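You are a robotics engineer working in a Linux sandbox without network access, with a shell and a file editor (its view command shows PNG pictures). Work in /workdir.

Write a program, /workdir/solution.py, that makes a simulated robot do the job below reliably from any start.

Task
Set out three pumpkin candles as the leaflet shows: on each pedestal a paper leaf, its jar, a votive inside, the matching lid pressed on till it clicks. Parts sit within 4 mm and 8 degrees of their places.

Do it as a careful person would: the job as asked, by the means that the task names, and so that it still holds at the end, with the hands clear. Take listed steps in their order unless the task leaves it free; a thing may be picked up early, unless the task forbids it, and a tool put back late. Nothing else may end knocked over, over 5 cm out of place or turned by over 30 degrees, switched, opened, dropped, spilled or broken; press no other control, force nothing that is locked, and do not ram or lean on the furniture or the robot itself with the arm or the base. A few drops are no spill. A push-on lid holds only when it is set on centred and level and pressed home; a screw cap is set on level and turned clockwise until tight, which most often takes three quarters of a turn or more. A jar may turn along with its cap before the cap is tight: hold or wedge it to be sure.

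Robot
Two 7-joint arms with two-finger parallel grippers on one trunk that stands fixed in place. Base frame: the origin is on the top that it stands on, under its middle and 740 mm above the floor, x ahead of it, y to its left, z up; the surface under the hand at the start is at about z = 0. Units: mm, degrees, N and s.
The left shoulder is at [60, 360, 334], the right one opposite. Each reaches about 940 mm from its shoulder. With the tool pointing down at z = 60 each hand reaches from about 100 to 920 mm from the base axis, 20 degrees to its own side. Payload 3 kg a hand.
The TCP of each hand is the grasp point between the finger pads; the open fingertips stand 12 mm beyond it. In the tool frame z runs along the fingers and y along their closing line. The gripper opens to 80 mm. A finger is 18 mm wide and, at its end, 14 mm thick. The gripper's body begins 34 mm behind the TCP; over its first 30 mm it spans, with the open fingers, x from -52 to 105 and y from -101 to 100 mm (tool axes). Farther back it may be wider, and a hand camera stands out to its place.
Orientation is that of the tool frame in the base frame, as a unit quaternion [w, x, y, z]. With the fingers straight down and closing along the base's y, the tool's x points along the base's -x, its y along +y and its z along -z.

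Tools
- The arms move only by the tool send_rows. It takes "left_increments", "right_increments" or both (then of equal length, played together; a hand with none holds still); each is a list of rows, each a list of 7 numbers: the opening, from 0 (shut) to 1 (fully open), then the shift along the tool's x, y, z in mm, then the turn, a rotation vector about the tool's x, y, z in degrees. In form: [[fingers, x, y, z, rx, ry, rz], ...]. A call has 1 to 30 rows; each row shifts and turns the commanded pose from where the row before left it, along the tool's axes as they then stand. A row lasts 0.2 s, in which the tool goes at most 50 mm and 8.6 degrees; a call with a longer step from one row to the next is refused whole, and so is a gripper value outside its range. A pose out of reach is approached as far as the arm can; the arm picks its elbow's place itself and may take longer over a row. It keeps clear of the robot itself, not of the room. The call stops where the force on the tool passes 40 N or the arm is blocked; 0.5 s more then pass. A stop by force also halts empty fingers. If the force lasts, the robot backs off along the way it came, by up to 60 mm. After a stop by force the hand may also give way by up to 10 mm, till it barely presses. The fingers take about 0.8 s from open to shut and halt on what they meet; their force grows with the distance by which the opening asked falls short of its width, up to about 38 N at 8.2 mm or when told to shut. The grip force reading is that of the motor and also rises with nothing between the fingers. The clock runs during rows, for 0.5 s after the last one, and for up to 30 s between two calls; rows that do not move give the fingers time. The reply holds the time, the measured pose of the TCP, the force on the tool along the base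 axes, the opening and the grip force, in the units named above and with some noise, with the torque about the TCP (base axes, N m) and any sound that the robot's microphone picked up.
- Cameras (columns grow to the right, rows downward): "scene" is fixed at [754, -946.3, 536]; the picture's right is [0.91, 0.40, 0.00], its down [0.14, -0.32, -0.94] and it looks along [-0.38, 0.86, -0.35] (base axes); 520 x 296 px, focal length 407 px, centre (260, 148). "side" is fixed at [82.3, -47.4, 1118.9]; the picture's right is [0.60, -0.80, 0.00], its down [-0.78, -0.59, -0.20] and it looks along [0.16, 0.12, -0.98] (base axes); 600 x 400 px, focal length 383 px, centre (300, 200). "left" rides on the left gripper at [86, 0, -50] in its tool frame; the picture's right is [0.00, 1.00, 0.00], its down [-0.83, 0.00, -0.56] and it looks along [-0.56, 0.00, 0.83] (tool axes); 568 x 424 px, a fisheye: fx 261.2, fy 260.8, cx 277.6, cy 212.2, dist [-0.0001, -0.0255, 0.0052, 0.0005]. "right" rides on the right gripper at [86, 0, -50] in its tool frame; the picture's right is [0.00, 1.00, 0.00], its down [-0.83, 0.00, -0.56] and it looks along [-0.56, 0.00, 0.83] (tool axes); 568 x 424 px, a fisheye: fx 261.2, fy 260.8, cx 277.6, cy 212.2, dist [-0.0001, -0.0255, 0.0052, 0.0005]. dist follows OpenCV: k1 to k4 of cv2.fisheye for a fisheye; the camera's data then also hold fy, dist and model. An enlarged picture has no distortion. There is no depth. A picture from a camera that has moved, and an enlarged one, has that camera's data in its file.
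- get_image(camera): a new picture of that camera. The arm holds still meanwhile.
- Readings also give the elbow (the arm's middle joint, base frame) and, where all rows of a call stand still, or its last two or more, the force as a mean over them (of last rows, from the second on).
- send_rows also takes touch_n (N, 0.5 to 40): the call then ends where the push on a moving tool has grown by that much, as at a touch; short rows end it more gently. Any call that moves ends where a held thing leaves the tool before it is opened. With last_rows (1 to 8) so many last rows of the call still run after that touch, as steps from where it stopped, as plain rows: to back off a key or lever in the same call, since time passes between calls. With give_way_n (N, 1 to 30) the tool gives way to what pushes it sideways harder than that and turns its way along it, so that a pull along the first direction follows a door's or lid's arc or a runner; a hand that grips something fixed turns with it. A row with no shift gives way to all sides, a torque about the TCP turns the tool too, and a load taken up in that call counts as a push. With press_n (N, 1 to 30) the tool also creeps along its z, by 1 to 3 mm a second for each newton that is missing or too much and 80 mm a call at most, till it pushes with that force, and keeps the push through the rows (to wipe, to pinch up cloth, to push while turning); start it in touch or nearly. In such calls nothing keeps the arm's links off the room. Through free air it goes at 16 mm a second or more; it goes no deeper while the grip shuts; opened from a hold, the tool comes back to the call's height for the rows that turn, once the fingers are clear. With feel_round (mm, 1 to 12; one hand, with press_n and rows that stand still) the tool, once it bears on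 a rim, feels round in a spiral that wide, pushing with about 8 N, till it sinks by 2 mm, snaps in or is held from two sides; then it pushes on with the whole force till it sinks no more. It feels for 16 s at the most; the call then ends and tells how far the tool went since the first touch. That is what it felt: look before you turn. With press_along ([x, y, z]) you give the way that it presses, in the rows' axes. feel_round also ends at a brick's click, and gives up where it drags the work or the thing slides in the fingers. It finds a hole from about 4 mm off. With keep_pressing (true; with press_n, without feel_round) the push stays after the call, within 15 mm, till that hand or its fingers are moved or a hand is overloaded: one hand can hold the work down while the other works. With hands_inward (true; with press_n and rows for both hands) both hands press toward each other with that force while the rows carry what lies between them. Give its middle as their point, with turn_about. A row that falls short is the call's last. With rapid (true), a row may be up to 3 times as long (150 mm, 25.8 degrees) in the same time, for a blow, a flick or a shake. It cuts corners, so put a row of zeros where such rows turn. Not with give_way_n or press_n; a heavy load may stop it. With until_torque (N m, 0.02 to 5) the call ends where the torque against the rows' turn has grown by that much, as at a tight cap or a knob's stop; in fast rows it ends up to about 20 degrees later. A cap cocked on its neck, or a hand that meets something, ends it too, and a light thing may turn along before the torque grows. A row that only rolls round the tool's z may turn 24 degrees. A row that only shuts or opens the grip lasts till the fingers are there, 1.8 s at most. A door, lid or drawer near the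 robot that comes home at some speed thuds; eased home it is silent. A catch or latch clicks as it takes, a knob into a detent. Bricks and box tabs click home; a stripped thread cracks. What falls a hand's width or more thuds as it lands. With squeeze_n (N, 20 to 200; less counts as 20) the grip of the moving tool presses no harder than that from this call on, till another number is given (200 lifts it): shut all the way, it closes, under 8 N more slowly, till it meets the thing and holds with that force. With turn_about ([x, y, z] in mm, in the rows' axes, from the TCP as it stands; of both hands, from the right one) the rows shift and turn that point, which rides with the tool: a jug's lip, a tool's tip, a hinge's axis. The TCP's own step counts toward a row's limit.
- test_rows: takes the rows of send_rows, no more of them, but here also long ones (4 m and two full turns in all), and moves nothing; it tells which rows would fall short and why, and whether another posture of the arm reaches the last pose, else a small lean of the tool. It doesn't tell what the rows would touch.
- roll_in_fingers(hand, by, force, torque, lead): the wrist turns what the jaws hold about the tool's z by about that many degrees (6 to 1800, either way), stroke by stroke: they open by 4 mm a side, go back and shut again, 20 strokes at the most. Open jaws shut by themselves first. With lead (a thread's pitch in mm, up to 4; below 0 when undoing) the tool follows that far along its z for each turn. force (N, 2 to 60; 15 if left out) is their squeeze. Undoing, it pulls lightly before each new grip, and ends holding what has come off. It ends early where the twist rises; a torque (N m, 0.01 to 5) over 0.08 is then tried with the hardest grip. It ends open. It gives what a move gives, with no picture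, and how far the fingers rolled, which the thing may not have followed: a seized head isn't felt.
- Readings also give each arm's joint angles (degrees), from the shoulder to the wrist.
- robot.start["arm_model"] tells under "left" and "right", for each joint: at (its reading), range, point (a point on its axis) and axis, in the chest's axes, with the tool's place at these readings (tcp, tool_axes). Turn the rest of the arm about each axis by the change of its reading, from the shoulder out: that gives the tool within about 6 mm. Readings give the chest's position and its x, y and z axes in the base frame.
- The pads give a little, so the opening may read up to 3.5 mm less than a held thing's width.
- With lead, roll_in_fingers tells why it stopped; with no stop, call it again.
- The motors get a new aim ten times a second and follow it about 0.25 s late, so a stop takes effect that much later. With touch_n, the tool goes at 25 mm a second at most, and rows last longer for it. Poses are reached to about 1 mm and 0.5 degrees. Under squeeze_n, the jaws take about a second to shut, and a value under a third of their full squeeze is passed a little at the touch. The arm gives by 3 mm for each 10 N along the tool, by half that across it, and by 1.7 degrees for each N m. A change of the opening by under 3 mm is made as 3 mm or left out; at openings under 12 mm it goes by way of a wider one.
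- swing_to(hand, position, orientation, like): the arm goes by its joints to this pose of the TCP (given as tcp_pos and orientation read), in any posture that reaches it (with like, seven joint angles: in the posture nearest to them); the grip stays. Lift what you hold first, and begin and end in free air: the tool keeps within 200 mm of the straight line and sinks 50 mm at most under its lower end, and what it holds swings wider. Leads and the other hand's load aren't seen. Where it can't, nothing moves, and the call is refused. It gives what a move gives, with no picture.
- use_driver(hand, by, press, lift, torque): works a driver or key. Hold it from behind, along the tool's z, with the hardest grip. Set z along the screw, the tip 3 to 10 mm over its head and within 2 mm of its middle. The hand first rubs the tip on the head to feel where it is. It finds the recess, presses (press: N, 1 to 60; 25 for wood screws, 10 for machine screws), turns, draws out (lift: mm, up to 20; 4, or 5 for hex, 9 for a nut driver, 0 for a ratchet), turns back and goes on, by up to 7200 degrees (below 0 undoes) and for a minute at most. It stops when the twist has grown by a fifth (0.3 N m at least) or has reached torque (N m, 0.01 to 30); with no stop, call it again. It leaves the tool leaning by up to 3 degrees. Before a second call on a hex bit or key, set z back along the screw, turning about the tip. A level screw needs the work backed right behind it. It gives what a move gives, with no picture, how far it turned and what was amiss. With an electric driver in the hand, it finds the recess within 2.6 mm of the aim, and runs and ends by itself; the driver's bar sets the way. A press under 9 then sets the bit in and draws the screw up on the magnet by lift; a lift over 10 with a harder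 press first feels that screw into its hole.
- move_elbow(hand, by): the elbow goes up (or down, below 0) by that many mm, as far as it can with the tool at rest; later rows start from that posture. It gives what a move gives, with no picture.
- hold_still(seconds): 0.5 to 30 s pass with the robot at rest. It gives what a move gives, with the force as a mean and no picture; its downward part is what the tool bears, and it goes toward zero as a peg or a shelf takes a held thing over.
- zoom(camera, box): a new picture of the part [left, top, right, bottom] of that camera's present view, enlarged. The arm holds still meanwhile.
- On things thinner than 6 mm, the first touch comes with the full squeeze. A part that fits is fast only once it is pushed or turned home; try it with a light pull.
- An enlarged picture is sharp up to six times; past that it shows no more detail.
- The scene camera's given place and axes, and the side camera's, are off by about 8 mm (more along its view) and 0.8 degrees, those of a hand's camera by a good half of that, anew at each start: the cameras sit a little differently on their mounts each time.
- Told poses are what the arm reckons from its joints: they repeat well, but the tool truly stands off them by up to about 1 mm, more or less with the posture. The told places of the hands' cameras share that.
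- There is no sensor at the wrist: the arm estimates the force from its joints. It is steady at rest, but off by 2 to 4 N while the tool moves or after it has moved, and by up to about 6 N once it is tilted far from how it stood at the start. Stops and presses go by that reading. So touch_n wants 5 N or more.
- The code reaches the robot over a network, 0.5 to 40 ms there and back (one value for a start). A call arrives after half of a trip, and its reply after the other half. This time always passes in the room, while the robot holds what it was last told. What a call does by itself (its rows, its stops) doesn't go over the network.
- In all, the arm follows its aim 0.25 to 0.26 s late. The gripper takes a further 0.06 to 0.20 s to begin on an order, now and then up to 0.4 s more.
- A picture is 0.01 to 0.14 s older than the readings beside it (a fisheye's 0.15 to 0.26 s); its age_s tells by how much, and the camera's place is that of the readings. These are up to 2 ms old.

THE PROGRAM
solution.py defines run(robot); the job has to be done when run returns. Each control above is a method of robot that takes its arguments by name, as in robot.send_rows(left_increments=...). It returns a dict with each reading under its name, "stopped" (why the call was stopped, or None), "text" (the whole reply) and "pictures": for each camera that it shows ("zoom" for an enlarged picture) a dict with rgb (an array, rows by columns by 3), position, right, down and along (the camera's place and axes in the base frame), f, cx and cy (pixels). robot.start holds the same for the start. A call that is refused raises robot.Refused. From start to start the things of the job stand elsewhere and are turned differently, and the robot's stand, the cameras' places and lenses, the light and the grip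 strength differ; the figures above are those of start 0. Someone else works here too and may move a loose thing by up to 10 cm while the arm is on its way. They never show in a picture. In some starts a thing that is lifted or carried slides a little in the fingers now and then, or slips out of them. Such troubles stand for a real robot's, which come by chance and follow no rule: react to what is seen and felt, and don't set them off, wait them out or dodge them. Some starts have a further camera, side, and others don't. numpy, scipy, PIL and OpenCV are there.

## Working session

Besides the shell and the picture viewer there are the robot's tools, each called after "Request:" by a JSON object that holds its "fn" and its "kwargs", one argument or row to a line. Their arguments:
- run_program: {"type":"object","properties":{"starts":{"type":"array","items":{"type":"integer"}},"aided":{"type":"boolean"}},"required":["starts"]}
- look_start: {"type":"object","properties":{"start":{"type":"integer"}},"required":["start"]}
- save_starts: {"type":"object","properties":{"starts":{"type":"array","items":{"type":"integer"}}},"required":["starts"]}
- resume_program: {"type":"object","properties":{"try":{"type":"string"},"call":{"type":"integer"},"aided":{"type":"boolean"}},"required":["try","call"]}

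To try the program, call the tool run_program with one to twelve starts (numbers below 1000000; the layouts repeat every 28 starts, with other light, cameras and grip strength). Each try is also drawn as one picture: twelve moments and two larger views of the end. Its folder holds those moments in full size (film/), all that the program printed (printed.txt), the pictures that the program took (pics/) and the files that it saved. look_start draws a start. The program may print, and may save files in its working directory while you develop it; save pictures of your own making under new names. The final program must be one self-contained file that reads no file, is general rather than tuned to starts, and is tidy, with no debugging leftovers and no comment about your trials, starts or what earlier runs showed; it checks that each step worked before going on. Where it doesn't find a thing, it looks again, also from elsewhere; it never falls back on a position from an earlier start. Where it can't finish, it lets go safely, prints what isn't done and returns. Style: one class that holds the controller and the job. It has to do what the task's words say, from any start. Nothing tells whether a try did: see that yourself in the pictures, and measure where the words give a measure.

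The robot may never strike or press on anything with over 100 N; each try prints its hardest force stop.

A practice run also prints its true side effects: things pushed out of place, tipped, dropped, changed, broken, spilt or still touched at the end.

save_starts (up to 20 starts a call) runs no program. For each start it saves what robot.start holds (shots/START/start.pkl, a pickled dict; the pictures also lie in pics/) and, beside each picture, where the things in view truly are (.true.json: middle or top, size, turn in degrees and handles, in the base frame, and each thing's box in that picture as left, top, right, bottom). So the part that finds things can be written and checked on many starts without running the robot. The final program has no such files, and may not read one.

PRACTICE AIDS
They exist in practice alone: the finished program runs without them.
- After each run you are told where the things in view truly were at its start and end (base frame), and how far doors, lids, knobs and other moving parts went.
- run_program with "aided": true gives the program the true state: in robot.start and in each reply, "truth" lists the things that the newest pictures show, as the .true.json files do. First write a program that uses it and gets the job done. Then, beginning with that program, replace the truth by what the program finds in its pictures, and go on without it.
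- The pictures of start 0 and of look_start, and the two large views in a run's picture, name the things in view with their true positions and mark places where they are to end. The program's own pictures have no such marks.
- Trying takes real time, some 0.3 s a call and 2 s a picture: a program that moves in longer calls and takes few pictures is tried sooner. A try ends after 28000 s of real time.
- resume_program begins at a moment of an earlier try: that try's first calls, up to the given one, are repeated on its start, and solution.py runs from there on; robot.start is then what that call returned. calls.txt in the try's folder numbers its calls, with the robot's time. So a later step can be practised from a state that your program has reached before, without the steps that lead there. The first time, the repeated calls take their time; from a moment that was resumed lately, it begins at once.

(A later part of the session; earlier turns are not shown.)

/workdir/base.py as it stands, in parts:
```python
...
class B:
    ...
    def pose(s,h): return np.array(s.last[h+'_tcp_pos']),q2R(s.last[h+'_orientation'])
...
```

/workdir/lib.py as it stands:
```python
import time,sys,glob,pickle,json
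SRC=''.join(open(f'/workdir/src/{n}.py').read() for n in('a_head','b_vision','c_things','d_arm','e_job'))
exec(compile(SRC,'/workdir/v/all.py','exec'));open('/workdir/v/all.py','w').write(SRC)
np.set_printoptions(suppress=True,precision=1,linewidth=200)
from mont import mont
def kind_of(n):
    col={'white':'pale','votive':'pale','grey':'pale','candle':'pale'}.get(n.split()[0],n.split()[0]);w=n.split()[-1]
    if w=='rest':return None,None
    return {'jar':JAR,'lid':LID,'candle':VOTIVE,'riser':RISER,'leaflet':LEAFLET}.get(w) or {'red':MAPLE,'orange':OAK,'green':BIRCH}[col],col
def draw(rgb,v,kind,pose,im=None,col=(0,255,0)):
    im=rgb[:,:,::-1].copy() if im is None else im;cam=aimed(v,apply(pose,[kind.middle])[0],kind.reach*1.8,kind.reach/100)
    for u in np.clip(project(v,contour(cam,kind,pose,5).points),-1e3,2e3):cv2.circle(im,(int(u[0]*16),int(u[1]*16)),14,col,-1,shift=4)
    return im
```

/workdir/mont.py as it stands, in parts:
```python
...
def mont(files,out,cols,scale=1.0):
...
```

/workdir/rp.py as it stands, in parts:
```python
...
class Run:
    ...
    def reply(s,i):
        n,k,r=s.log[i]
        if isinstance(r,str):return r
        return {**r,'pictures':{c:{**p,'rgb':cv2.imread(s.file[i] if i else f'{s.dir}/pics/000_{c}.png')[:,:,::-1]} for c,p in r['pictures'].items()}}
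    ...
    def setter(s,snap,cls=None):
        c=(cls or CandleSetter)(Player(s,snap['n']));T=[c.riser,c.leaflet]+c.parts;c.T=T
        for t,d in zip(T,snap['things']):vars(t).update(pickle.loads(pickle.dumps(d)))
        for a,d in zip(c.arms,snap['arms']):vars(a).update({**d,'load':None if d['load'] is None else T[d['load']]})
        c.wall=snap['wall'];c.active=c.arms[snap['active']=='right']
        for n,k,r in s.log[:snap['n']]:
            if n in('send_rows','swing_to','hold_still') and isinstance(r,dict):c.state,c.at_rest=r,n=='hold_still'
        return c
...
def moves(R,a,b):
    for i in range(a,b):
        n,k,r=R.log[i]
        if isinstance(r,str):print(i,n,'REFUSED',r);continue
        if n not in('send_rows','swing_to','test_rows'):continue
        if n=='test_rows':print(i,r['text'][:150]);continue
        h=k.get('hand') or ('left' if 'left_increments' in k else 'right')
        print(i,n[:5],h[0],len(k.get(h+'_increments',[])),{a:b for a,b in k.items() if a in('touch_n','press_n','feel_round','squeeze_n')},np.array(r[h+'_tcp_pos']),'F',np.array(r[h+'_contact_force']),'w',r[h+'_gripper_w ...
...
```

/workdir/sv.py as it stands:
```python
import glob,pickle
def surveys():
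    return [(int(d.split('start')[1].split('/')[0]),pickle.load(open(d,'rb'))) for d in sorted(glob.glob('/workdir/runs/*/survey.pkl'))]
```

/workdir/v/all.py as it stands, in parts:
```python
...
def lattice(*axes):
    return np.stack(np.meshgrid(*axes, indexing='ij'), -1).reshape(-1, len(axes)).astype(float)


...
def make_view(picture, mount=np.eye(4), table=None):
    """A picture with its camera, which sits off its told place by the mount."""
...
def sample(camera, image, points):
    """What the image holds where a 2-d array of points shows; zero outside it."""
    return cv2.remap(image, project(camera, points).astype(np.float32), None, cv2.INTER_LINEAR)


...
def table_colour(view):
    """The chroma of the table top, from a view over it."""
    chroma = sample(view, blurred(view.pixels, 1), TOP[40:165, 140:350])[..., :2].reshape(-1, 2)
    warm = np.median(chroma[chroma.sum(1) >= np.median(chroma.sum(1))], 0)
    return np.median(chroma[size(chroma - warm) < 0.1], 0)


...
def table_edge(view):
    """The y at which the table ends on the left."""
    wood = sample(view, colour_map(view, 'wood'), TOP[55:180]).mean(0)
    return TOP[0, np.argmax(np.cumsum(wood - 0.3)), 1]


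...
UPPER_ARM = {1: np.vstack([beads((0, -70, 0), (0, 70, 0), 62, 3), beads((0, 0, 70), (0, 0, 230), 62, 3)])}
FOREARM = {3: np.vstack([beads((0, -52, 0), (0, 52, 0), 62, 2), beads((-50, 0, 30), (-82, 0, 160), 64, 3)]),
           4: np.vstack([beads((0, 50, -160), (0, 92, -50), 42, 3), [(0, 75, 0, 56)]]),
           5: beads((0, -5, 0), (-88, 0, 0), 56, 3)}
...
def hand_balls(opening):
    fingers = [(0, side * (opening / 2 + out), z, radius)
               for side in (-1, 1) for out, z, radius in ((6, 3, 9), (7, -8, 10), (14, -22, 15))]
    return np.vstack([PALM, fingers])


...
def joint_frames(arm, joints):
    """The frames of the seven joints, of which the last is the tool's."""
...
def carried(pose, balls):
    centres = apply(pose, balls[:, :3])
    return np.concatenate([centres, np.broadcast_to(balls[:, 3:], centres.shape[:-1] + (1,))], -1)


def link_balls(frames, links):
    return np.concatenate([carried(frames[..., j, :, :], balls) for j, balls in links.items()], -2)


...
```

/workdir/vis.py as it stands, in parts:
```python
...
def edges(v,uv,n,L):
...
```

View /workdir/start0/pics/000_side.png

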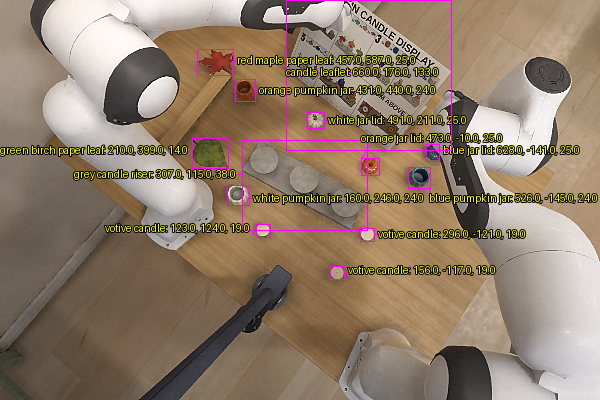

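View /workdir/start0/pics/000_scene.png

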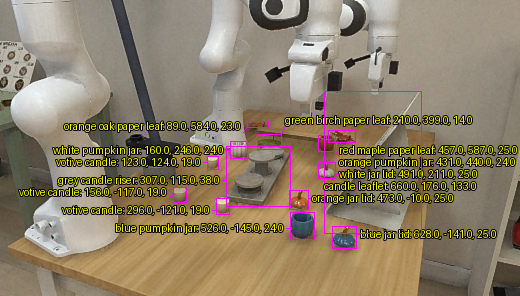

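```bash
cd /workdir && python rp.py 013_start60 0 600 2>&1 | cut -c1-150 | head -190
```

```text
  11 find_fixt   riser   -8.5 -4.9 -0.5 y  0.2 t  0/0  
  21 calibrate r riser   -0.7 -0.1 -0.5 y  0.3 t  0/0 [-2.7  0.5 -9.4  0.1  0.1  0. ] 
  33 scan      r paljar 452.4-801.4  4.4 y -5.4 t 74/86
  33 scan      r orajar  -1.2  1.0 -0.0 y  0.0 t  0/0
  33 scan      r palvot [142.2 -39.   -0. ]
  33 scan      r palvot [ 239.5 -271.    -0. ]
  33 scan      r palvot [ 330.6 -124.3   -0. ]
  33 scan      r pallid  -1.4 -0.2  0.0 y -2.1 t  0/0
  33 scan      r oralid  -2.0 -0.3 -0.1 y  0.3 t  0/0
  33 scan      r blulid  -0.7 -1.3 -0.0 y -0.9 t  0/0
  43 calibrate l riser   -0.1  1.2 -0.5 y  0.4 t  0/0 [ 0.2  3.1  5.1 -0.2  0.5 -0.2] 
--
  51 scan      l redlea  -1.0  3.4 -0.1 y -0.0 t  9/9
  51 scan      l grelea  -0.5  6.3 -4.6 y  0.6 t  7/11
  51 scan      l oralea  -3.1  3.3 -0.3 y -0.7 t 14/14
  51 scan      l blujar  -1.8  1.8 -0.0 y -0.5 t  0/0
  56 find_at   l redlea   0.5  0.3  2.0 y -0.1 t  9/9
  65 measure_g l redlea  -0.1 -0.2  2.5 y -0.3 t  2/3 | blind  -0.3  0.0  5.2 y -0.4 t  0/3 
  66 see_riser l riser   -0.7 -0.3 -0.5 y  0.4 t  0/0
  75 find_at   l redlea   0.5  0.9  0.1 y  0.2 t  0/0
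--
  76 see_riser l riser   -0.1  0.4 -0.5 y  0.4 t  0/0
  80 find_at   l grelea   0.8  0.7 -1.3 y  0.0 t  8/11
  90 measure_g l grelea  -0.7 -0.3  1.3 y  0.6 t  2/2 | blind   0.6  0.1 -1.3 y  0.6 t  0/2 
  91 see_riser l riser   -1.1  1.9 -0.5 y  0.3 t  0/0
 100 find_at   l grelea  -0.4  0.1 -0.1 y  0.3 t  0/0
--
 101 see_riser l riser   -0.4  1.8 -0.5 y  0.4 t  0/0
--
 107 find_at   l oralea  43.2-53.7 10.3 y  7.6 t 14/0
     !! it lies otherwise than it seemed
 111 find_at   l oralea  34.2-41.6 10.8 y  7.3 t 12/0
--
     !! the fingers did not close on it
--
 123 find_at   l oralea  27.2-24.7  8.0 y -4.1 t 16/0
     !! it lies otherwise than it seemed
--
 128 find_at   l oralea  11.0-18.8  9.4 y 14.3 t 12/0
     !! it lies otherwise than it seemed
--
 132 find_at   l oralea   0.1 -0.6  2.1 y  0.4 t  0/0
     !! it lies otherwise than it seemed
 136 find_at   l oralea   0.8 -0.4  2.3 y  0.4 t  1/0
 146 measure_g l oralea  -0.9 -0.2  2.1 y  0.5 t  0/0 | blind  -0.9 -0.2  2.1 y  0.5 t  0/0 
 147 see_riser l riser   -0.9  1.6 -0.5 y  0.5 t  0/0
 156 find_at   l oralea  -1.1  1.2  0.1 y -0.1 t  0/0
--
 157 see_riser l riser   -0.6  1.7 -0.5 y  0.4 t  0/0
 163 find_at   r paljar None
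     !! the white jar is not where it was
--
 168 scan      r paljar 209.0-809.7 -2.5 y  0.4 t 91/86
 172 find_at   r paljar None
     !! the white jar is not where it was
--
 176 scan      r paljar 418.9-809.6 -1.7 y -2.0 t 90/86
--
 180 find_at   r paljar None
     !! the white jar is not where it was
 188 find_at   r orajar  -1.1  0.4  0.0 y -2.2 t  0/0
 197 measure_g r orajar  -0.2 -1.3  0.2 y -1.7 t  0/0 | blind  -0.2 -1.3  0.2 y -1.7 t  0/0 
 198 see_riser r riser   -0.7  0.9 -0.5 y  0.2 t  0/0
 207 find_at   r orajar  -1.7  0.6  0.0 y  0.7 t  0/0
--
 208 see_riser r riser   -0.8  0.0 -0.5 y  0.3 t  0/0
     !! it sits 2.5 mm and 2 degrees off
 212 find_at   r orajar  -1.0  0.1  0.0 y -0.2 t  0/0
 221 measure_g r orajar  -1.1  0.7  0.0 y  0.6 t  0/0 | blind  -1.1  0.7  0.0 y  0.6 t  0/0 
 222 see_riser r riser   -1.9 -0.7 -0.5 y  0.4 t  0/0
 231 find_at   r orajar  -0.7  0.7  0.0 y -2.6 t  0/0
--
 232 see_riser r riser   -0.8  0.4 -0.5 y  0.4 t  0/0
     !! it sits 1.2 mm and 8 degrees off
 236 find_at   r orajar  -1.1  0.1  0.1 y -1.8 t  0/0
 245 measure_g r orajar   0.6  1.2  0.0 y -2.7 t  0/0 | blind   0.6  1.2  0.0 y -2.7 t  0/0 
 246 see_riser r riser   -0.6  0.9 -0.5 y  0.2 t  0/0
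 255 find_at   r orajar  -1.1 -0.1  0.0 y -1.8 t  0/0
--
 256 see_riser r riser   -0.8  0.1 -0.5 y  0.4 t  0/0
 260 find_at   r blujar  -0.6  0.8 -0.0 y -0.3 t  0/0
 269 measure_g r blujar  -0.8 -0.7 -0.1 y -0.8 t  0/0 | blind  -0.8 -0.7 -0.1 y -0.8 t  0/0 
 270 see_riser r riser   -1.2  0.2 -0.5 y  0.4 t  0/0
 279 find_at   r blujar  -0.7  0.7 -0.0 y -2.3 t  0/0
--
 280 see_riser r riser   -0.9  0.2 -0.5 y  0.3 t  0/0
     !! it sits 2.7 mm and 2 degrees off
 284 find_at   r blujar  -0.5 -0.5  0.1 y -2.6 t  0/0
 293 measure_g r blujar  -1.1  0.7  0.1 y -2.5 t  0/0 | blind  -1.1  0.7  0.1 y -2.5 t  0/0 
 294 see_riser r riser   -1.7  0.4 -0.5 y -0.0 t  0/0
 303 find_at   r blujar  -1.3 -0.8  0.0 y -1.0 t  0/0
 304 see_riser r riser   -1.1  0.4 -0.5 y  0.3 t  0/0
     !! the arm was stopped: stopped (left hand): the force on the t
--
     !! no grip reaches it
--
     !! no grip reaches it
--
     !! no grip reaches it
--
     !! no grip reaches it
--
     !! no grip reaches it
--
--
 330 scan      l paljar  -0.1 -1.3  0.0 y 17.3 t 86/86
     !! no grip reaches it
--
     !! the arm was stopped: stopped (left hand): the force on the t
--
     !! the arm was stopped: stopped (left hand): the force on the t
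--
     !! the arm was stopped: stopped (left hand): the force on the t
--
     !! the arm was stopped: stopped (left hand): the force on the t
--
     !! the arm was stopped: stopped (left hand): the force on the t
--
     !! the arm was stopped: stopped (left hand): the force on the t
--
     !! the arm was stopped: stopped (left hand): the force on the t
--
     !! the arm was stopped: stopped (left hand): the force on the t
 354 find_at   l palvot   0.4  1.1  0.1 y  0.0 t  0/0
 363 measure_g l palvot  -0.2  1.6 -0.3 y  0.0 t  0/0 | blind  -0.2  1.6 -0.3 y  0.0 t  0/0 
 364 find_at   l orajar  -0.1  1.0  0.1 y -1.0 t  0/0
--
 372 find_at   l palvot  -0.7  1.5 -0.0 y  0.0 t  0/0
 376 find_at   l palvot  -0.1  0.3  0.1 y  0.0 t  0/0
 385 measure_g l palvot  -0.2  0.9 -0.5 y  0.0 t  0/0 | blind  -0.2  0.9 -0.5 y  0.0 t  0/0 
 386 find_at   l blujar  -0.7  0.2  0.1 y -1.8 t  0/0
--
 394 find_at   l palvot  -0.2 -0.6  0.0 y  0.0 t  0/0
 401 find_at   r oralid  -2.7  1.0 -0.1 y -1.1 t  0/0
 411 measure_g r oralid  -1.1 -0.6 -0.0 y -1.4 t  2/0 | blind  -0.0 -2.2 -0.4 y -0.7 t  0/0 
 412 find_at   r orajar  -0.9 -0.9  0.1 y -1.4 t  0/0
--
 421 find_at   r oralid  -0.9 -1.0 -0.0 y -1.2 t  0/0
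 428 find_at   l blulid  -0.6  0.8 -0.0 y -0.7 t  0/0
     !! it slipped out of the fingers
--
 438 scan      l blulid   0.0  1.7 -0.0 y -1.3 t  0/0
 442 find_at   l blulid  -0.9  1.6 -0.0 y -0.9 t  0/0
 451 measure_g l blulid   0.3  1.3 -0.2 y -0.5 t  0/0 | blind   0.3  1.3 -0.2 y -0.5 t  0/0 
 452 find_at   l blujar  -0.6  1.4  0.2 y -1.3 t  0/0
 461 find_at   l blulid  -0.6  2.2 -0.0 y -0.6 t  0/0
```

```bash
cd /workdir && python - <<'E'
from rp import *
R=Run('013_start60')
moves(R,304,352)
for i in range(304,350):
    n,k,r=R.log[i]
    if n=='swing_to' and not isinstance(r,str):print(i,np.array(k['like']),np.array(r[k['hand']+'_joint angles']),np.array(k['position']))
for t in R.log[0][2]['truth']:print(t['name'],t['centre'],t['yaw'],t['tilt'])
E
ls runs/013_start60 runs/013_start60/film; sed -n 300,345p runs/013_start60/calls.txt | cut -c1-120
```

```text
304 swing r 0 {} [309.9 156.8 304.2] F [-1.8  0.9  0. ] w 80.0  
305 swing r 0 {} [ 573.6 -535.3  252. ] F [-0.3 -0.8  0. ] w 80.0  
308 swing r 0 {} [ 529.2 -444.   483.5] F [-0.6  0.6 -0.4] w 80.0  
309 swing r 0 {} [ 346.9 -359.7  670.3] F [-1.  -0.1 -0.3] w 80.0  
310 swing l 0 {} [248.9 646.5 583.2] F [-0.2 -0.4  0.3] w 31.2  
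311 swing l 0 {} [-60.8 720.1 484. ] F [-1.1 -0.5 -1.2] w 31.2  
312 swing l 0 {} [-61.  721.7 423.7] F [-0.7  3.7  6.5] w 31.2 stopped (left hand): the force on the tool passed its limit at 40 N (the readings are from after the stop); the commanded pose is now the measured one 
313 swing l 0 {} [  3.3 716.3 425.7] F [-0.1  0.4  1. ] w 31.2  
314 swing l 0 {} [279.4 727.9 326. ] F [ 0.2 -0.7  0.2] w 31.2  
315 swing l 0 {} [579.6 630.7 356.6] F [ 0.1 -0.3 -0.2] w 31.2  
318 swing l 0 {} [347.3 359.3 670. ] F [0.6 0.2 0.1] w 31.2  
319 swing r 0 {} [ 292.2 -683.2  468. ] F [0.5 1.3 0. ] w 80.0  
320 swing r 0 {} [ -38.  -741.4  260.7] F [ 0.4  1.5 -0.9] w 80.0  
323 swing r 0 {} [ 293.4 -682.9  468. ] F [-0.2 -0.1 -0.7] w 80.0  
324 swing r 0 {} [ 347.3 -359.8  670.2] F [-0.8  0.9  1.3] w 80.0  
325 swing l 0 {} [295.2 629.1 533. ] F [ 0.6 -0.3  1. ] w 31.2  
326 swing l 0 {} [ 40.9 732.5 380.6] F [ 0.4 -0.1  1. ] w 31.2  
330 send_ l 1 {} [ 40.8 732.5 380.6] F [ 0.  -0.1  1. ] w 64.2  
331 swing l 0 {} [ 97.8 742.7 380.3] F [-1.1  0.2 -0.8] w 64.2 stopped (left hand): the force on the tool passed its limit at 63 N (the readings are from after the stop); the commanded pose is now the measured one 
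332 send_ l 1 {} [ 97.8 742.8 380.3] F [-1.   0.  -0.7] w 64.2  
333 swing l 0 {} [ 98.1 743.  430.5] F [-0.4  0.7 -0.5] w 64.2  
334 swing l 0 {} [ 97.9 743.  457.5] F [ 0.2 -0.5 -0.3] w 64.2 stopped (left hand): the force on the tool passed its limit at 40 N (the readings are from after the stop); the commanded pose is now the measured one 
335 send_ l 1 {} [ 97.9 743.1 457.3] F [ 0.1  0.2 -0.3] w 64.2  
336 swing l 0 {} [110.8 744.3 455.5] F [-1.3 -2.7  0.9] w 64.2 stopped (left hand): the force on the tool passed its limit at 40 N (the readings are from after the stop); the commanded pose is now the measured one 
337 send_ l 1 {} [110.8 744.3 455.5] F [-0.8 -2.1  0.5] w 64.2  
338 swing l 0 {} [118.7 744.6 453.8] F [ 0.5  0.  -0.1] w 64.2 stopped (left hand): the force on the tool passed its limit at 40 N (the readings are from after the stop); the commanded pose is now the measured one 
339 send_ l 1 {} [118.6 744.5 453.9] F [ 0.6  0.1 -0.1] w 64.2  
340 swing l 0 {} [122.2 744.6 453.8] F [-0.5  0.5 -0.4] w 64.2 stopped (left hand): the force on the tool passed its limit at 40 N (the readings are from after the stop); the commanded pose is now the measured one 
341 send_ l 1 {} [122.1 744.5 453.9] F [-0.6 -0.4 -0.3] w 64.2  
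342 swing l 0 {} [124.8 744.9 452.6] F [ 0.1  0.  -0.7] w 64.2 stopped (left hand): the force on the tool passed its limit at 40 N (the readings are from after the stop); the commanded pose is now the measured one 
343 send_ l 1 {} [124.7 744.9 452.6] F [0.6 1.1 0. ] w 64.2  
344 swing l 0 {} [137.3 745.  451.8] F [-0.6 -0.6  0.8] w 64.2 stopped (left hand): the force on the tool passed its limit at 40 N (the readings are from after the stop); the commanded pose is now the measured one 
345 send_ l 1 {} [137.5 745.  451.7] F [-0.6 -1.2  1. ] w 64.2  
346 swing l 0 {} [142.5 745.2 451.4] F [ 0.1  1.  -0.8] w 64.2 stopped (left hand): the force on the tool passed its limit at 40 N (the readings are from after the stop); the commanded pose is now the measured one 
347 send_ l 1 {} [142.4 745.2 451.3] F [ 0.   0.7 -0.6] w 64.2  
348 swing l 0 {} [510.3 577.9 384.7] F [-0.2 -0.4 -1.3] w 64.2  
349 swing l 0 {} [597.7 114.1 284.4] F [-0.1  0.1  0.1] w 64.2  
350 swing l 0 {} [ 240.1 -270.9  171.4] F [-0.1  0.4  0.7] w 64.2  
351 swing l 0 {} [ 240.2 -270.6  121.8] F [-0.9 -0.2 -1.1] w 64.2  
304 [ 45.8   2.9  24.3 122.9 -35.3  50.2 -88.2] [ 45.5   2.8  24.5 123.  -35.2  50.1 -88.2] [310.4 157.2 304.3]
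305 [ -3.2   5.2 -14.7 124.6  -4.6  51.5 -75. ] [ -1.8   5.3 -15.9 124.5  -4.6  51.6 -74.9] [ 572.5 -536.3  251.7]
308 [ -0.9 -14.8  -8.  112.2  -2.3  83.2 -37.5] [  1.2 -14.9  -9.8 112.2  -2.8  83.4 -37. ] [ 528.5 -444.3  483.5]
309 [  0. -35.   0. 100.   0. 115.   0.] [ -0.1 -35.2   0.2 100.2   0.  114.8   0.2] [ 347.1 -360.1  670.1]
310 [-36.6 -28.4 -13.  107.   -5.9 110.3  -3.6] [-37.3 -28.3 -12.7 107.   -5.6 110.4  -3.8] [249.7 646.1 583.4]
311 [-73.4 -21.7 -25.9 113.9 -11.8 105.7  -7.2] [-72.7 -21.8 -26.6 113.9 -11.8 105.7  -7.2] [-60.  719.7 484.2]
312 [-74.2 -21.8 -27.6 128.4 -12.7  91.2  -6.3] [-72.5 -22.  -28.1 122.6 -12.7  97.4  -6.2] [-60.  719.7 384.2]
313 [-66.  -40.8 -28.5 137.7 -10.9  79.8 -18.8] [-65.4 -40.9 -28.8 137.7 -11.3  80.  -18.4] [  3.2 716.7 425.6]
314 [-28.2  -7.1 -21.1 126.  -22.4  85.3  -3.4] [-28.5  -7.1 -20.7 126.  -22.5  85.3  -3.6] [278.9 728.5 326.2]
315 [-19.5   8.3  -8.  103.4  -1.2  72.8 -27. ] [-17.2   8.6 -10.2 103.1  -1.1  73.3 -26.9] [578.8 632.  356.7]
318 [  0. -35.   0. 100.   0. 115.   0.] [  0.  -35.1   0.1 100.2  -0.1 114.8   0.1] [347.4 359.9 670.1]
319 [-31.3 -20.1 -16.1 116.8 -10.7  98.  -12.5] [-31.  -20.2 -16.5 116.8 -10.7  98.  -12.5] [ 292.6 -683.1  468.2]
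320 [-62.6  -5.2 -32.3 133.5 -21.3  81.  -25. ] [-60.8  -5.4 -34.1 133.5 -21.4  81.  -24.9] [ -38.4 -741.5  260.9]
323 [-30.4 -20.2 -17.1 116.8 -10.8  98.  -12.4] [-30.  -20.4 -17.2 117.  -11.1  97.8 -12. ] [ 292.  -683.6  467.6]
324 [  0. -35.   0. 100.   0. 115.   0.] [ -0.3 -34.9   0.3  99.9  -0.2 115.1  -0.1] [ 347.1 -360.1  670.1]
325 [-31.5 -29.  -10.8 115.6  -7.8 102.3  -9.5] [-31.3 -29.  -11.1 115.6  -7.7 102.2  -9.6] [295.  628.7 533.1]
326 [-63.1 -23.1 -21.7 131.2 -15.6  89.4 -19. ] [-61.9 -23.2 -22.7 131.2 -15.9  89.6 -18.9] [ 41.3 732.7 380.8]
331 [-24.4  -9.8 -11.3 122.3 -11.9  79.3 -33.1] [-57.3 -21.4 -19.6 130.4 -14.9  87.6 -20.9] [410.5 659.5 368.5]
333 [-57.  -22.  -18.7 123.6 -14.5  95.  -21.7] [-56.8 -22.1 -19.  123.6 -14.6  95.  -21.7] [ 98.5 743.1 430.6]
334 [-56.7 -21.1 -17.8 112.6 -14.1 105.  -23.3] [-56.5 -22.  -18.7 119.6 -14.4  98.9 -22.2] [ 98.5 743.1 500.6]
336 [-16.8  -4.8  -8.2 113.9 -12.3  82.2 -30. ] [-55.6 -21.9 -18.  120.1 -14.3  97.7 -21.7] [489.2 606.  391.1]
338 [-18.6  -5.5  -9.1 117.3 -13.9  83.6 -20.8] [-55.1 -22.  -17.6 120.4 -14.1  96.9 -21.8] [455.1 620.9 371.6]
340 [-18.3  -5.5  -8.9 117.5 -13.8  83.1 -20.9] [-54.9 -21.8 -17.4 120.2 -13.9  97.  -21.6] [458.5 617.  370.3]
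342 [-18.1  -5.4  -8.8 117.4 -13.7  83.2 -20.7] [-54.7 -21.8 -17.2 120.5 -14.1  96.5 -21.2] [459.9 614.8 369.6]
344 [-15.6  -4.6  -7.3 114.3 -12.   80.8 -29.5] [-53.9 -21.3 -16.6 120.3 -13.6  96.2 -21.4] [501.8 589.4 386.9]
346 [-15.1  -4.3  -6.8 114.3 -11.8  80.5 -29.5] [-53.5 -21.2 -16.4 120.3 -13.3  95.9 -21.4] [507.7 581.6 385.3]
348 [-14.8  -4.2  -6.7 114.3 -11.7  80.3 -29.6] [-15.5  -4.1  -6.  114.2 -11.5  80.4 -29.7] [510.1 578.2 384.9]
349 [ 23.9  12.7   3.  108.2  -9.9  64.7 -37.7] [ 24.   12.8   3.1 108.1  -9.9  64.9 -37.6] [597.7 115.4 284.4]
grey candle riser [335.0, 156.0, 38.0] -88.0 0
red maple paper leaf [521.0, 489.0, 23.0] -81.0 9
white pumpkin jar [194.0, 316.0, 29.0] -70.0 86
votive candle [332.0, -124.0, 19.0] -72.0 0
orange oak paper leaf [113.0, 518.0, 24.0] -63.0 14
blue pumpkin jar [172.0, 196.0, 24.0] -48.0 0
votive candle [144.0, -40.0, 19.0] 28.0 0
green birch paper leaf [350.0, 482.0, 26.0] -105.0 11
orange pumpkin jar [202.0, 88.0, 24.0] 112.0 0
votive candle [241.0, -271.0, 19.0] 112.0 0
white jar lid [409.0, -205.0, 25.0] -34.0 0
blue jar lid [454.0, 37.0, 25.0] -39.0 0
orange jar lid [586.0, -223.0, 25.0] 161.0 0
candle leaflet [641.0, 156.0, 133.0] -101.0 0
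runs/013_start60:
calls.txt
film
film.png
log.pkl
pics
printed.txt
solution.py

runs/013_start60/film:
00_0s.png
01_29s.png
02_62s.png
03_88s.png
04_114s.png
05_145s.png
06_190s.png
07_236s.png
08_296s.png
09_368s.png
10_480s.png
11_577s.png
300 366.6 s swing_to
301 367.7 s hold_still
302 367.7 s zoom
303 367.9 s get_image
304 369.1 s swing_to
305 371.9 s swing_to
306 373.0 s hold_still
307 373.0 s get_image
308 375.7 s swing_to
309 377.3 s swing_to
310 379.3 s swing_to
311 381.0 s swing_to
312 382.1 s swing_to
313 383.7 s swing_to
314 385.6 s swing_to
315 387.0 s swing_to
316 388.0 s hold_still
317 388.0 s get_image
318 390.3 s swing_to
319 392.0 s swing_to
320 393.7 s swing_to
321 394.8 s hold_still
322 394.8 s get_image
323 396.8 s swing_to
324 398.4 s swing_to
325 400.0 s swing_to
326 401.7 s swing_to
327 402.8 s hold_still
328 402.8 s get_image
329 403.0 s zoom
330 406.6 s send_rows
331 407.9 s swing_to
332 409.2 s send_rows
333 410.2 s swing_to
334 411.3 s swing_to
335 412.6 s send_rows
336 413.6 s swing_to
337 414.9 s send_rows
338 415.9 s swing_to
339 417.2 s send_rows
340 418.1 s swing_to
341 419.4 s send_rows
342 420.3 s swing_to
343 421.6 s send_rows
344 422.6 s swing_to
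345 423.9 s send_rows
```

View /workdir/runs/013_start60/film.png

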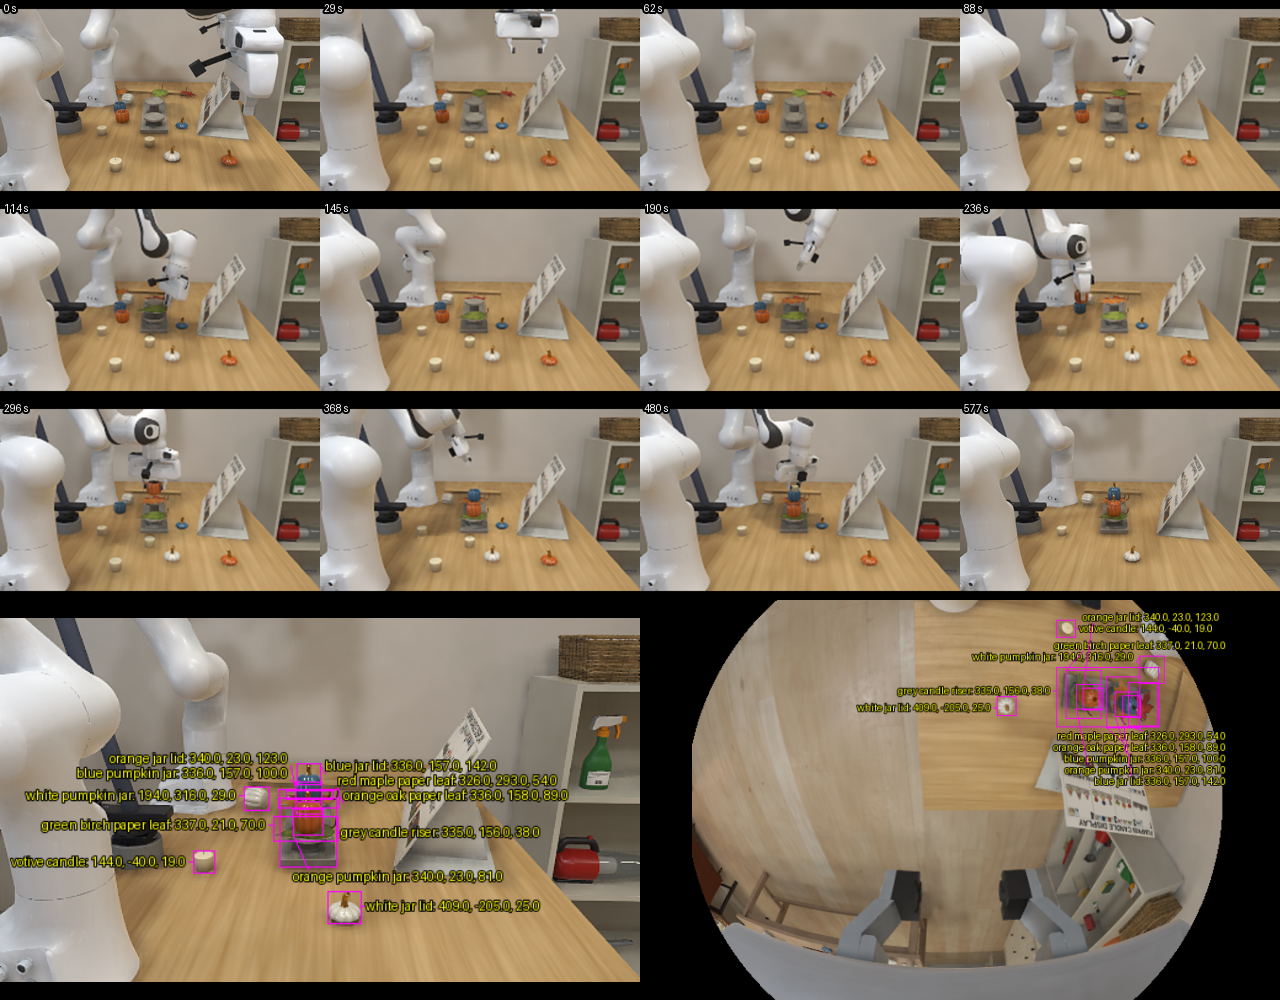

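```bash
cd /workdir && python - <<'E'
from rp import *
R=Run('013_start60')
print(R.events[0]['after']['wall'])
for i in (312,317,328,331):
    print(i,R.file.get(i), R.log[i][2].get('left_elbow'),R.log[i][2].get('left_orientation'),R.log[i][2].get('left_ft_torque'))
e=[e for e in R.events if e['after']['n']>=312][0]
c=R.setter(e['after']);a=c.arms[0]
for i in (311,312,313,314,326,331,333,334,336,338,346):
    q=np.array(R.log[i][2]['left_joint angles']);F=joint_frames(a,q);h=carried(F[-1],hand_balls(40));l=link_balls(F,{**UPPER_ARM,**FOREARM})
    k=(h[:,1]+h[:,3]).argmax()
    print(i,'hand ymax',(h[:,1]+h[:,3]).max(),h[k],k,'links',(l[:,1]+l[:,3]).max())
E
```

```text
878.0
312 None [7.9, 323.0, 654.1] [0.125, 0.697, -0.695, 0.124] [0.04, -0.16, 0.13]
317 runs/013_start60/pics/356_left.png None None None
328 runs/013_start60/pics/367_left.png None None None
331 None [13.1, 339.1, 657.0] [-0.15, -0.423, 0.891, -0.068] [-0.07, -0.2, 0.1]
311 hand ymax 846.6570916095613 [-61.3 798.7 699.7  48. ] 25 links 846.7981711804445
312 hand ymax 849.3790985284229 [-61.4 801.4 639.6  48. ] 25 links 849.3984371112344
313 hand ymax 800.3417402808348 [  9.2 768.3 546.5  32. ] 30 links 774.3754094815389
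314 hand ymax 824.3672309342945 [267.9 805.9 386.5  18.5] 7 links 796.7393345396443
326 hand ymax 849.0793035485979 [ 80.7 801.1 596.6  48. ] 25 links 850.233523392805
331 hand ymax 847.7046860150814 [146.3 799.7 597.3  48. ] 25 links 849.9878175868273
333 hand ymax 848.2312038465213 [146.  800.2 648.2  48. ] 25 links 850.5266690327935
334 hand ymax 848.2087773038769 [146.4 800.2 675.1  48. ] 25 links 850.4944759943376
336 hand ymax 845.3116249841207 [160.7 797.3 672.9  48. ] 25 links 848.0064091237663
338 hand ymax 842.7221351218741 [168.1 794.7 672.8  48. ] 25 links 845.716307261677
346 hand ymax 841.698483450398 [109.1 808.7 523.9  33. ] 20 links 842.6963301001924
```

```bash
cd /workdir && cat t_fix.py; cat mont.py; ls shots | head -50; python - <<'E'
from rp import *
ims=[]
for d in sorted(glob.glob('runs/01[0-3]_*')):
    try:R=Run(d)
    except Exception as x:print(d,x);continue
    i=min(R.file);n,k,r=R.log[i]
    v=make_view(R.reply(i)['pictures'][k['camera']]);v.table=table_colour(v)
    e=table_edge(v);T=R.log[0][2].get('truth',[])
    print(d,k['camera'],v.pose[:3,3],e,'max y',max([t['centre'][1] for t in T] or [0]))
    rgb=R.reply(i)['pictures'][k['camera']]['rgb']
    G=lattice(range(-200,900,4),range(-900,1100,4),[0]).reshape(275,-1,3)
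    im=sample(v,np.ascontiguousarray(rgb[:,:,::-1]),G);im[:,int((e+900)/4)]=(0,0,255)
    ims.append(im)
cv2.imwrite('v/edges.png',np.vstack([np.hstack(ims[k:k+3]) for k in range(0,len(ims)//3*3,3)]))
E
```

```text
from lib import *
from sv import surveys
class Fake:
    Refused=KeyError
    def __init__(s,d):s.d=d;s.start={**d['start'],'pictures':{h:d[h] for h in('left','right')}}
    def hold_still(s,seconds):return s.d['state']
    def get_image(s,camera):return {'pictures':{camera:s.d[camera]}}
ims=[]
for s,d in surveys():
    c=CandleSetter(Fake(d));c.travel=lambda *a:None;t=time.time();Q=[]
    f0=fit
    try:c.find_fixtures()
    except RuntimeError as e:print(s,e);continue
    o=f'{s} t{time.time()-t:.1f} wall {c.wall}'
    for t in d['truth']:
        k,_=kind_of(t['name'])
        for th in(c.riser,c.leaflet):
            if th.kind is k:o+=f" | {k.name} {th.pose[:2,3]-t['centre'][:2]} {(heading(th.pose)-t['yaw']+180)%360-180:.1f}"
    T=[(kind_of(t['name']),t['centre']) for t in d['truth'] if kind_of(t['name'])[0] not in(None,RISER,LEAFLET)];got=set()
    for arm in c.arms:
        v=c.view(arm)
        for th in c.things():c.hide_thing(v,th,th.pose)
        im=(d[arm.name]['rgb'][:,:,::-1]*(0.4+0.6*v.open[...,None])).astype(np.uint8);o+=' '+arm.name+':'
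        for col in('red','green','blue','orange','pale'):
            o+=' '
            for b in blobs(v,col,.9):
                e=[size(b[:2]-p[:2]) if kc[1]==col else 1e3 for kc,p in T];o+='+' if min(e)<22 else '~' if min(e)<45 else 'x'
                if min(e)<22:got.add(int(np.argmin(e)))
                cv2.circle(im,tuple(project(v,b).astype(int)),3,(0,255,0) if min(e)<22 else (255,0,255),-1)
        ims.append(draw(None,v,LEAFLET,c.leaflet.pose,im))
    print(o,'missed',[(T[i][0][0].name,T[i][0][1],T[i][1]) for i in range(len(T)) if i not in got])
mont([ims[i] for i in(0,1,2,3,16,17)],'v/a.png',2,1.5)
import sys,cv2,numpy as np
def mont(files,out,cols,scale=1.0):
    ims=[cv2.imread(f) if isinstance(f,str) else f for f in files]
    ims=[i for i in ims if i is not None]
    ims=[cv2.resize(i,None,fx=scale,fy=scale,interpolation=cv2.INTER_CUBIC if scale>1 else cv2.INTER_AREA) for i in ims]
    H=max(i.shape[0] for i in ims);W=max(i.shape[1] for i in ims)
    rows=(len(ims)+cols-1)//cols
    M=np.zeros((rows*H,cols*W,3),np.uint8)
    for k,i in enumerate(ims):
        r,c=divmod(k,cols);M[r*H:r*H+i.shape[0],c*W:c*W+i.shape[1]]=i
    cv2.imwrite(out,M)
if __name__=='__main__':
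    mont(sys.argv[4:],sys.argv[1],int(sys.argv[2]),float(sys.argv[3]))
0
1
10
11
12
13
14
15
16
17
18
19
2
20
21
22
23
24
25
26
27
28
29
3
32
4
5
6
7
8
9
runs/010_start28 [Errno 2] No such file or directory: 'runs/010_start28/log.pkl'
runs/010_start31 [Errno 2] No such file or directory: 'runs/010_start31/log.pkl'
runs/010_start34 [Errno 2] No such file or directory: 'runs/010_start34/log.pkl'
runs/010_start35 [Errno 2] No such file or directory: 'runs/010_start35/log.pkl'
runs/010_start37 [Errno 2] No such file or directory: 'runs/010_start37/log.pkl'
runs/010_start39 [Errno 2] No such file or directory: 'runs/010_start39/log.pkl'
runs/010_start40 [Errno 2] No such file or directory: 'runs/010_start40/log.pkl'
runs/010_start43 [Errno 2] No such file or directory: 'runs/010_start43/log.pkl'
runs/010_start45 [Errno 2] No such file or directory: 'runs/010_start45/log.pkl'
runs/010_start48 [Errno 2] No such file or directory: 'runs/010_start48/log.pkl'
runs/010_start51 [Errno 2] No such file or directory: 'runs/010_start51/log.pkl'
runs/010_start54 [Errno 2] No such file or directory: 'runs/010_start54/log.pkl'
runs/011_start0 left [382.2 297.4 599.5] 836.0 max y 587.0
runs/012_start0 [Errno 2] No such file or directory: 'runs/012_start0/log.pkl'
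runs/013_start60 left [381.  297.4 599.7] 828.0 max y 518.0
runs/013_start66 left [380.9 296.4 598.9] 524.0 max y 204.0
runs/013_start75 left [380.7 298.4 599.2] 880.0 max y 612.0
runs/013_start79 left [380.2 297.5 599.5] 524.0 max y 306.0
```

```bash
cd /workdir && cat sv.py; python - <<'E'
from rp import *
from sv import surveys
ims=[]
L=[]
for d in sorted(glob.glob('runs/01[13]_*')):
    R=Run(d);i=min(R.file);n,k,r=R.log[i]
    L.append((d[-7:],R.reply(i)['pictures'][k['camera']]))
for s,d in surveys():L.append((str(s),d['left']))
for name,p in L:
    v=make_view(p);v.table=table_colour(v)
    e=table_edge(v)
    rgb=p['rgb']
    G=lattice(range(-200,900,4),range(-700,1100,4),[0]).reshape(275,-1,3)
    im=sample(v,np.ascontiguousarray(rgb[:,:,::-1]),G);im[::4,int((e+700)/4)]=(0,0,255)
    cv2.putText(im,f'{name} {e}',(5,20),0,0.6,(255,255,255),2)
    ims.append(im)
mont(ims[:16],'v/edges.png',4,1.0)
print(len(ims))
E
```

```text
import glob,pickle
def surveys():
    return [(int(d.split('start')[1].split('/')[0]),pickle.load(open(d,'rb'))) for d in sorted(glob.glob('/workdir/runs/*/survey.pkl'))]
20
```

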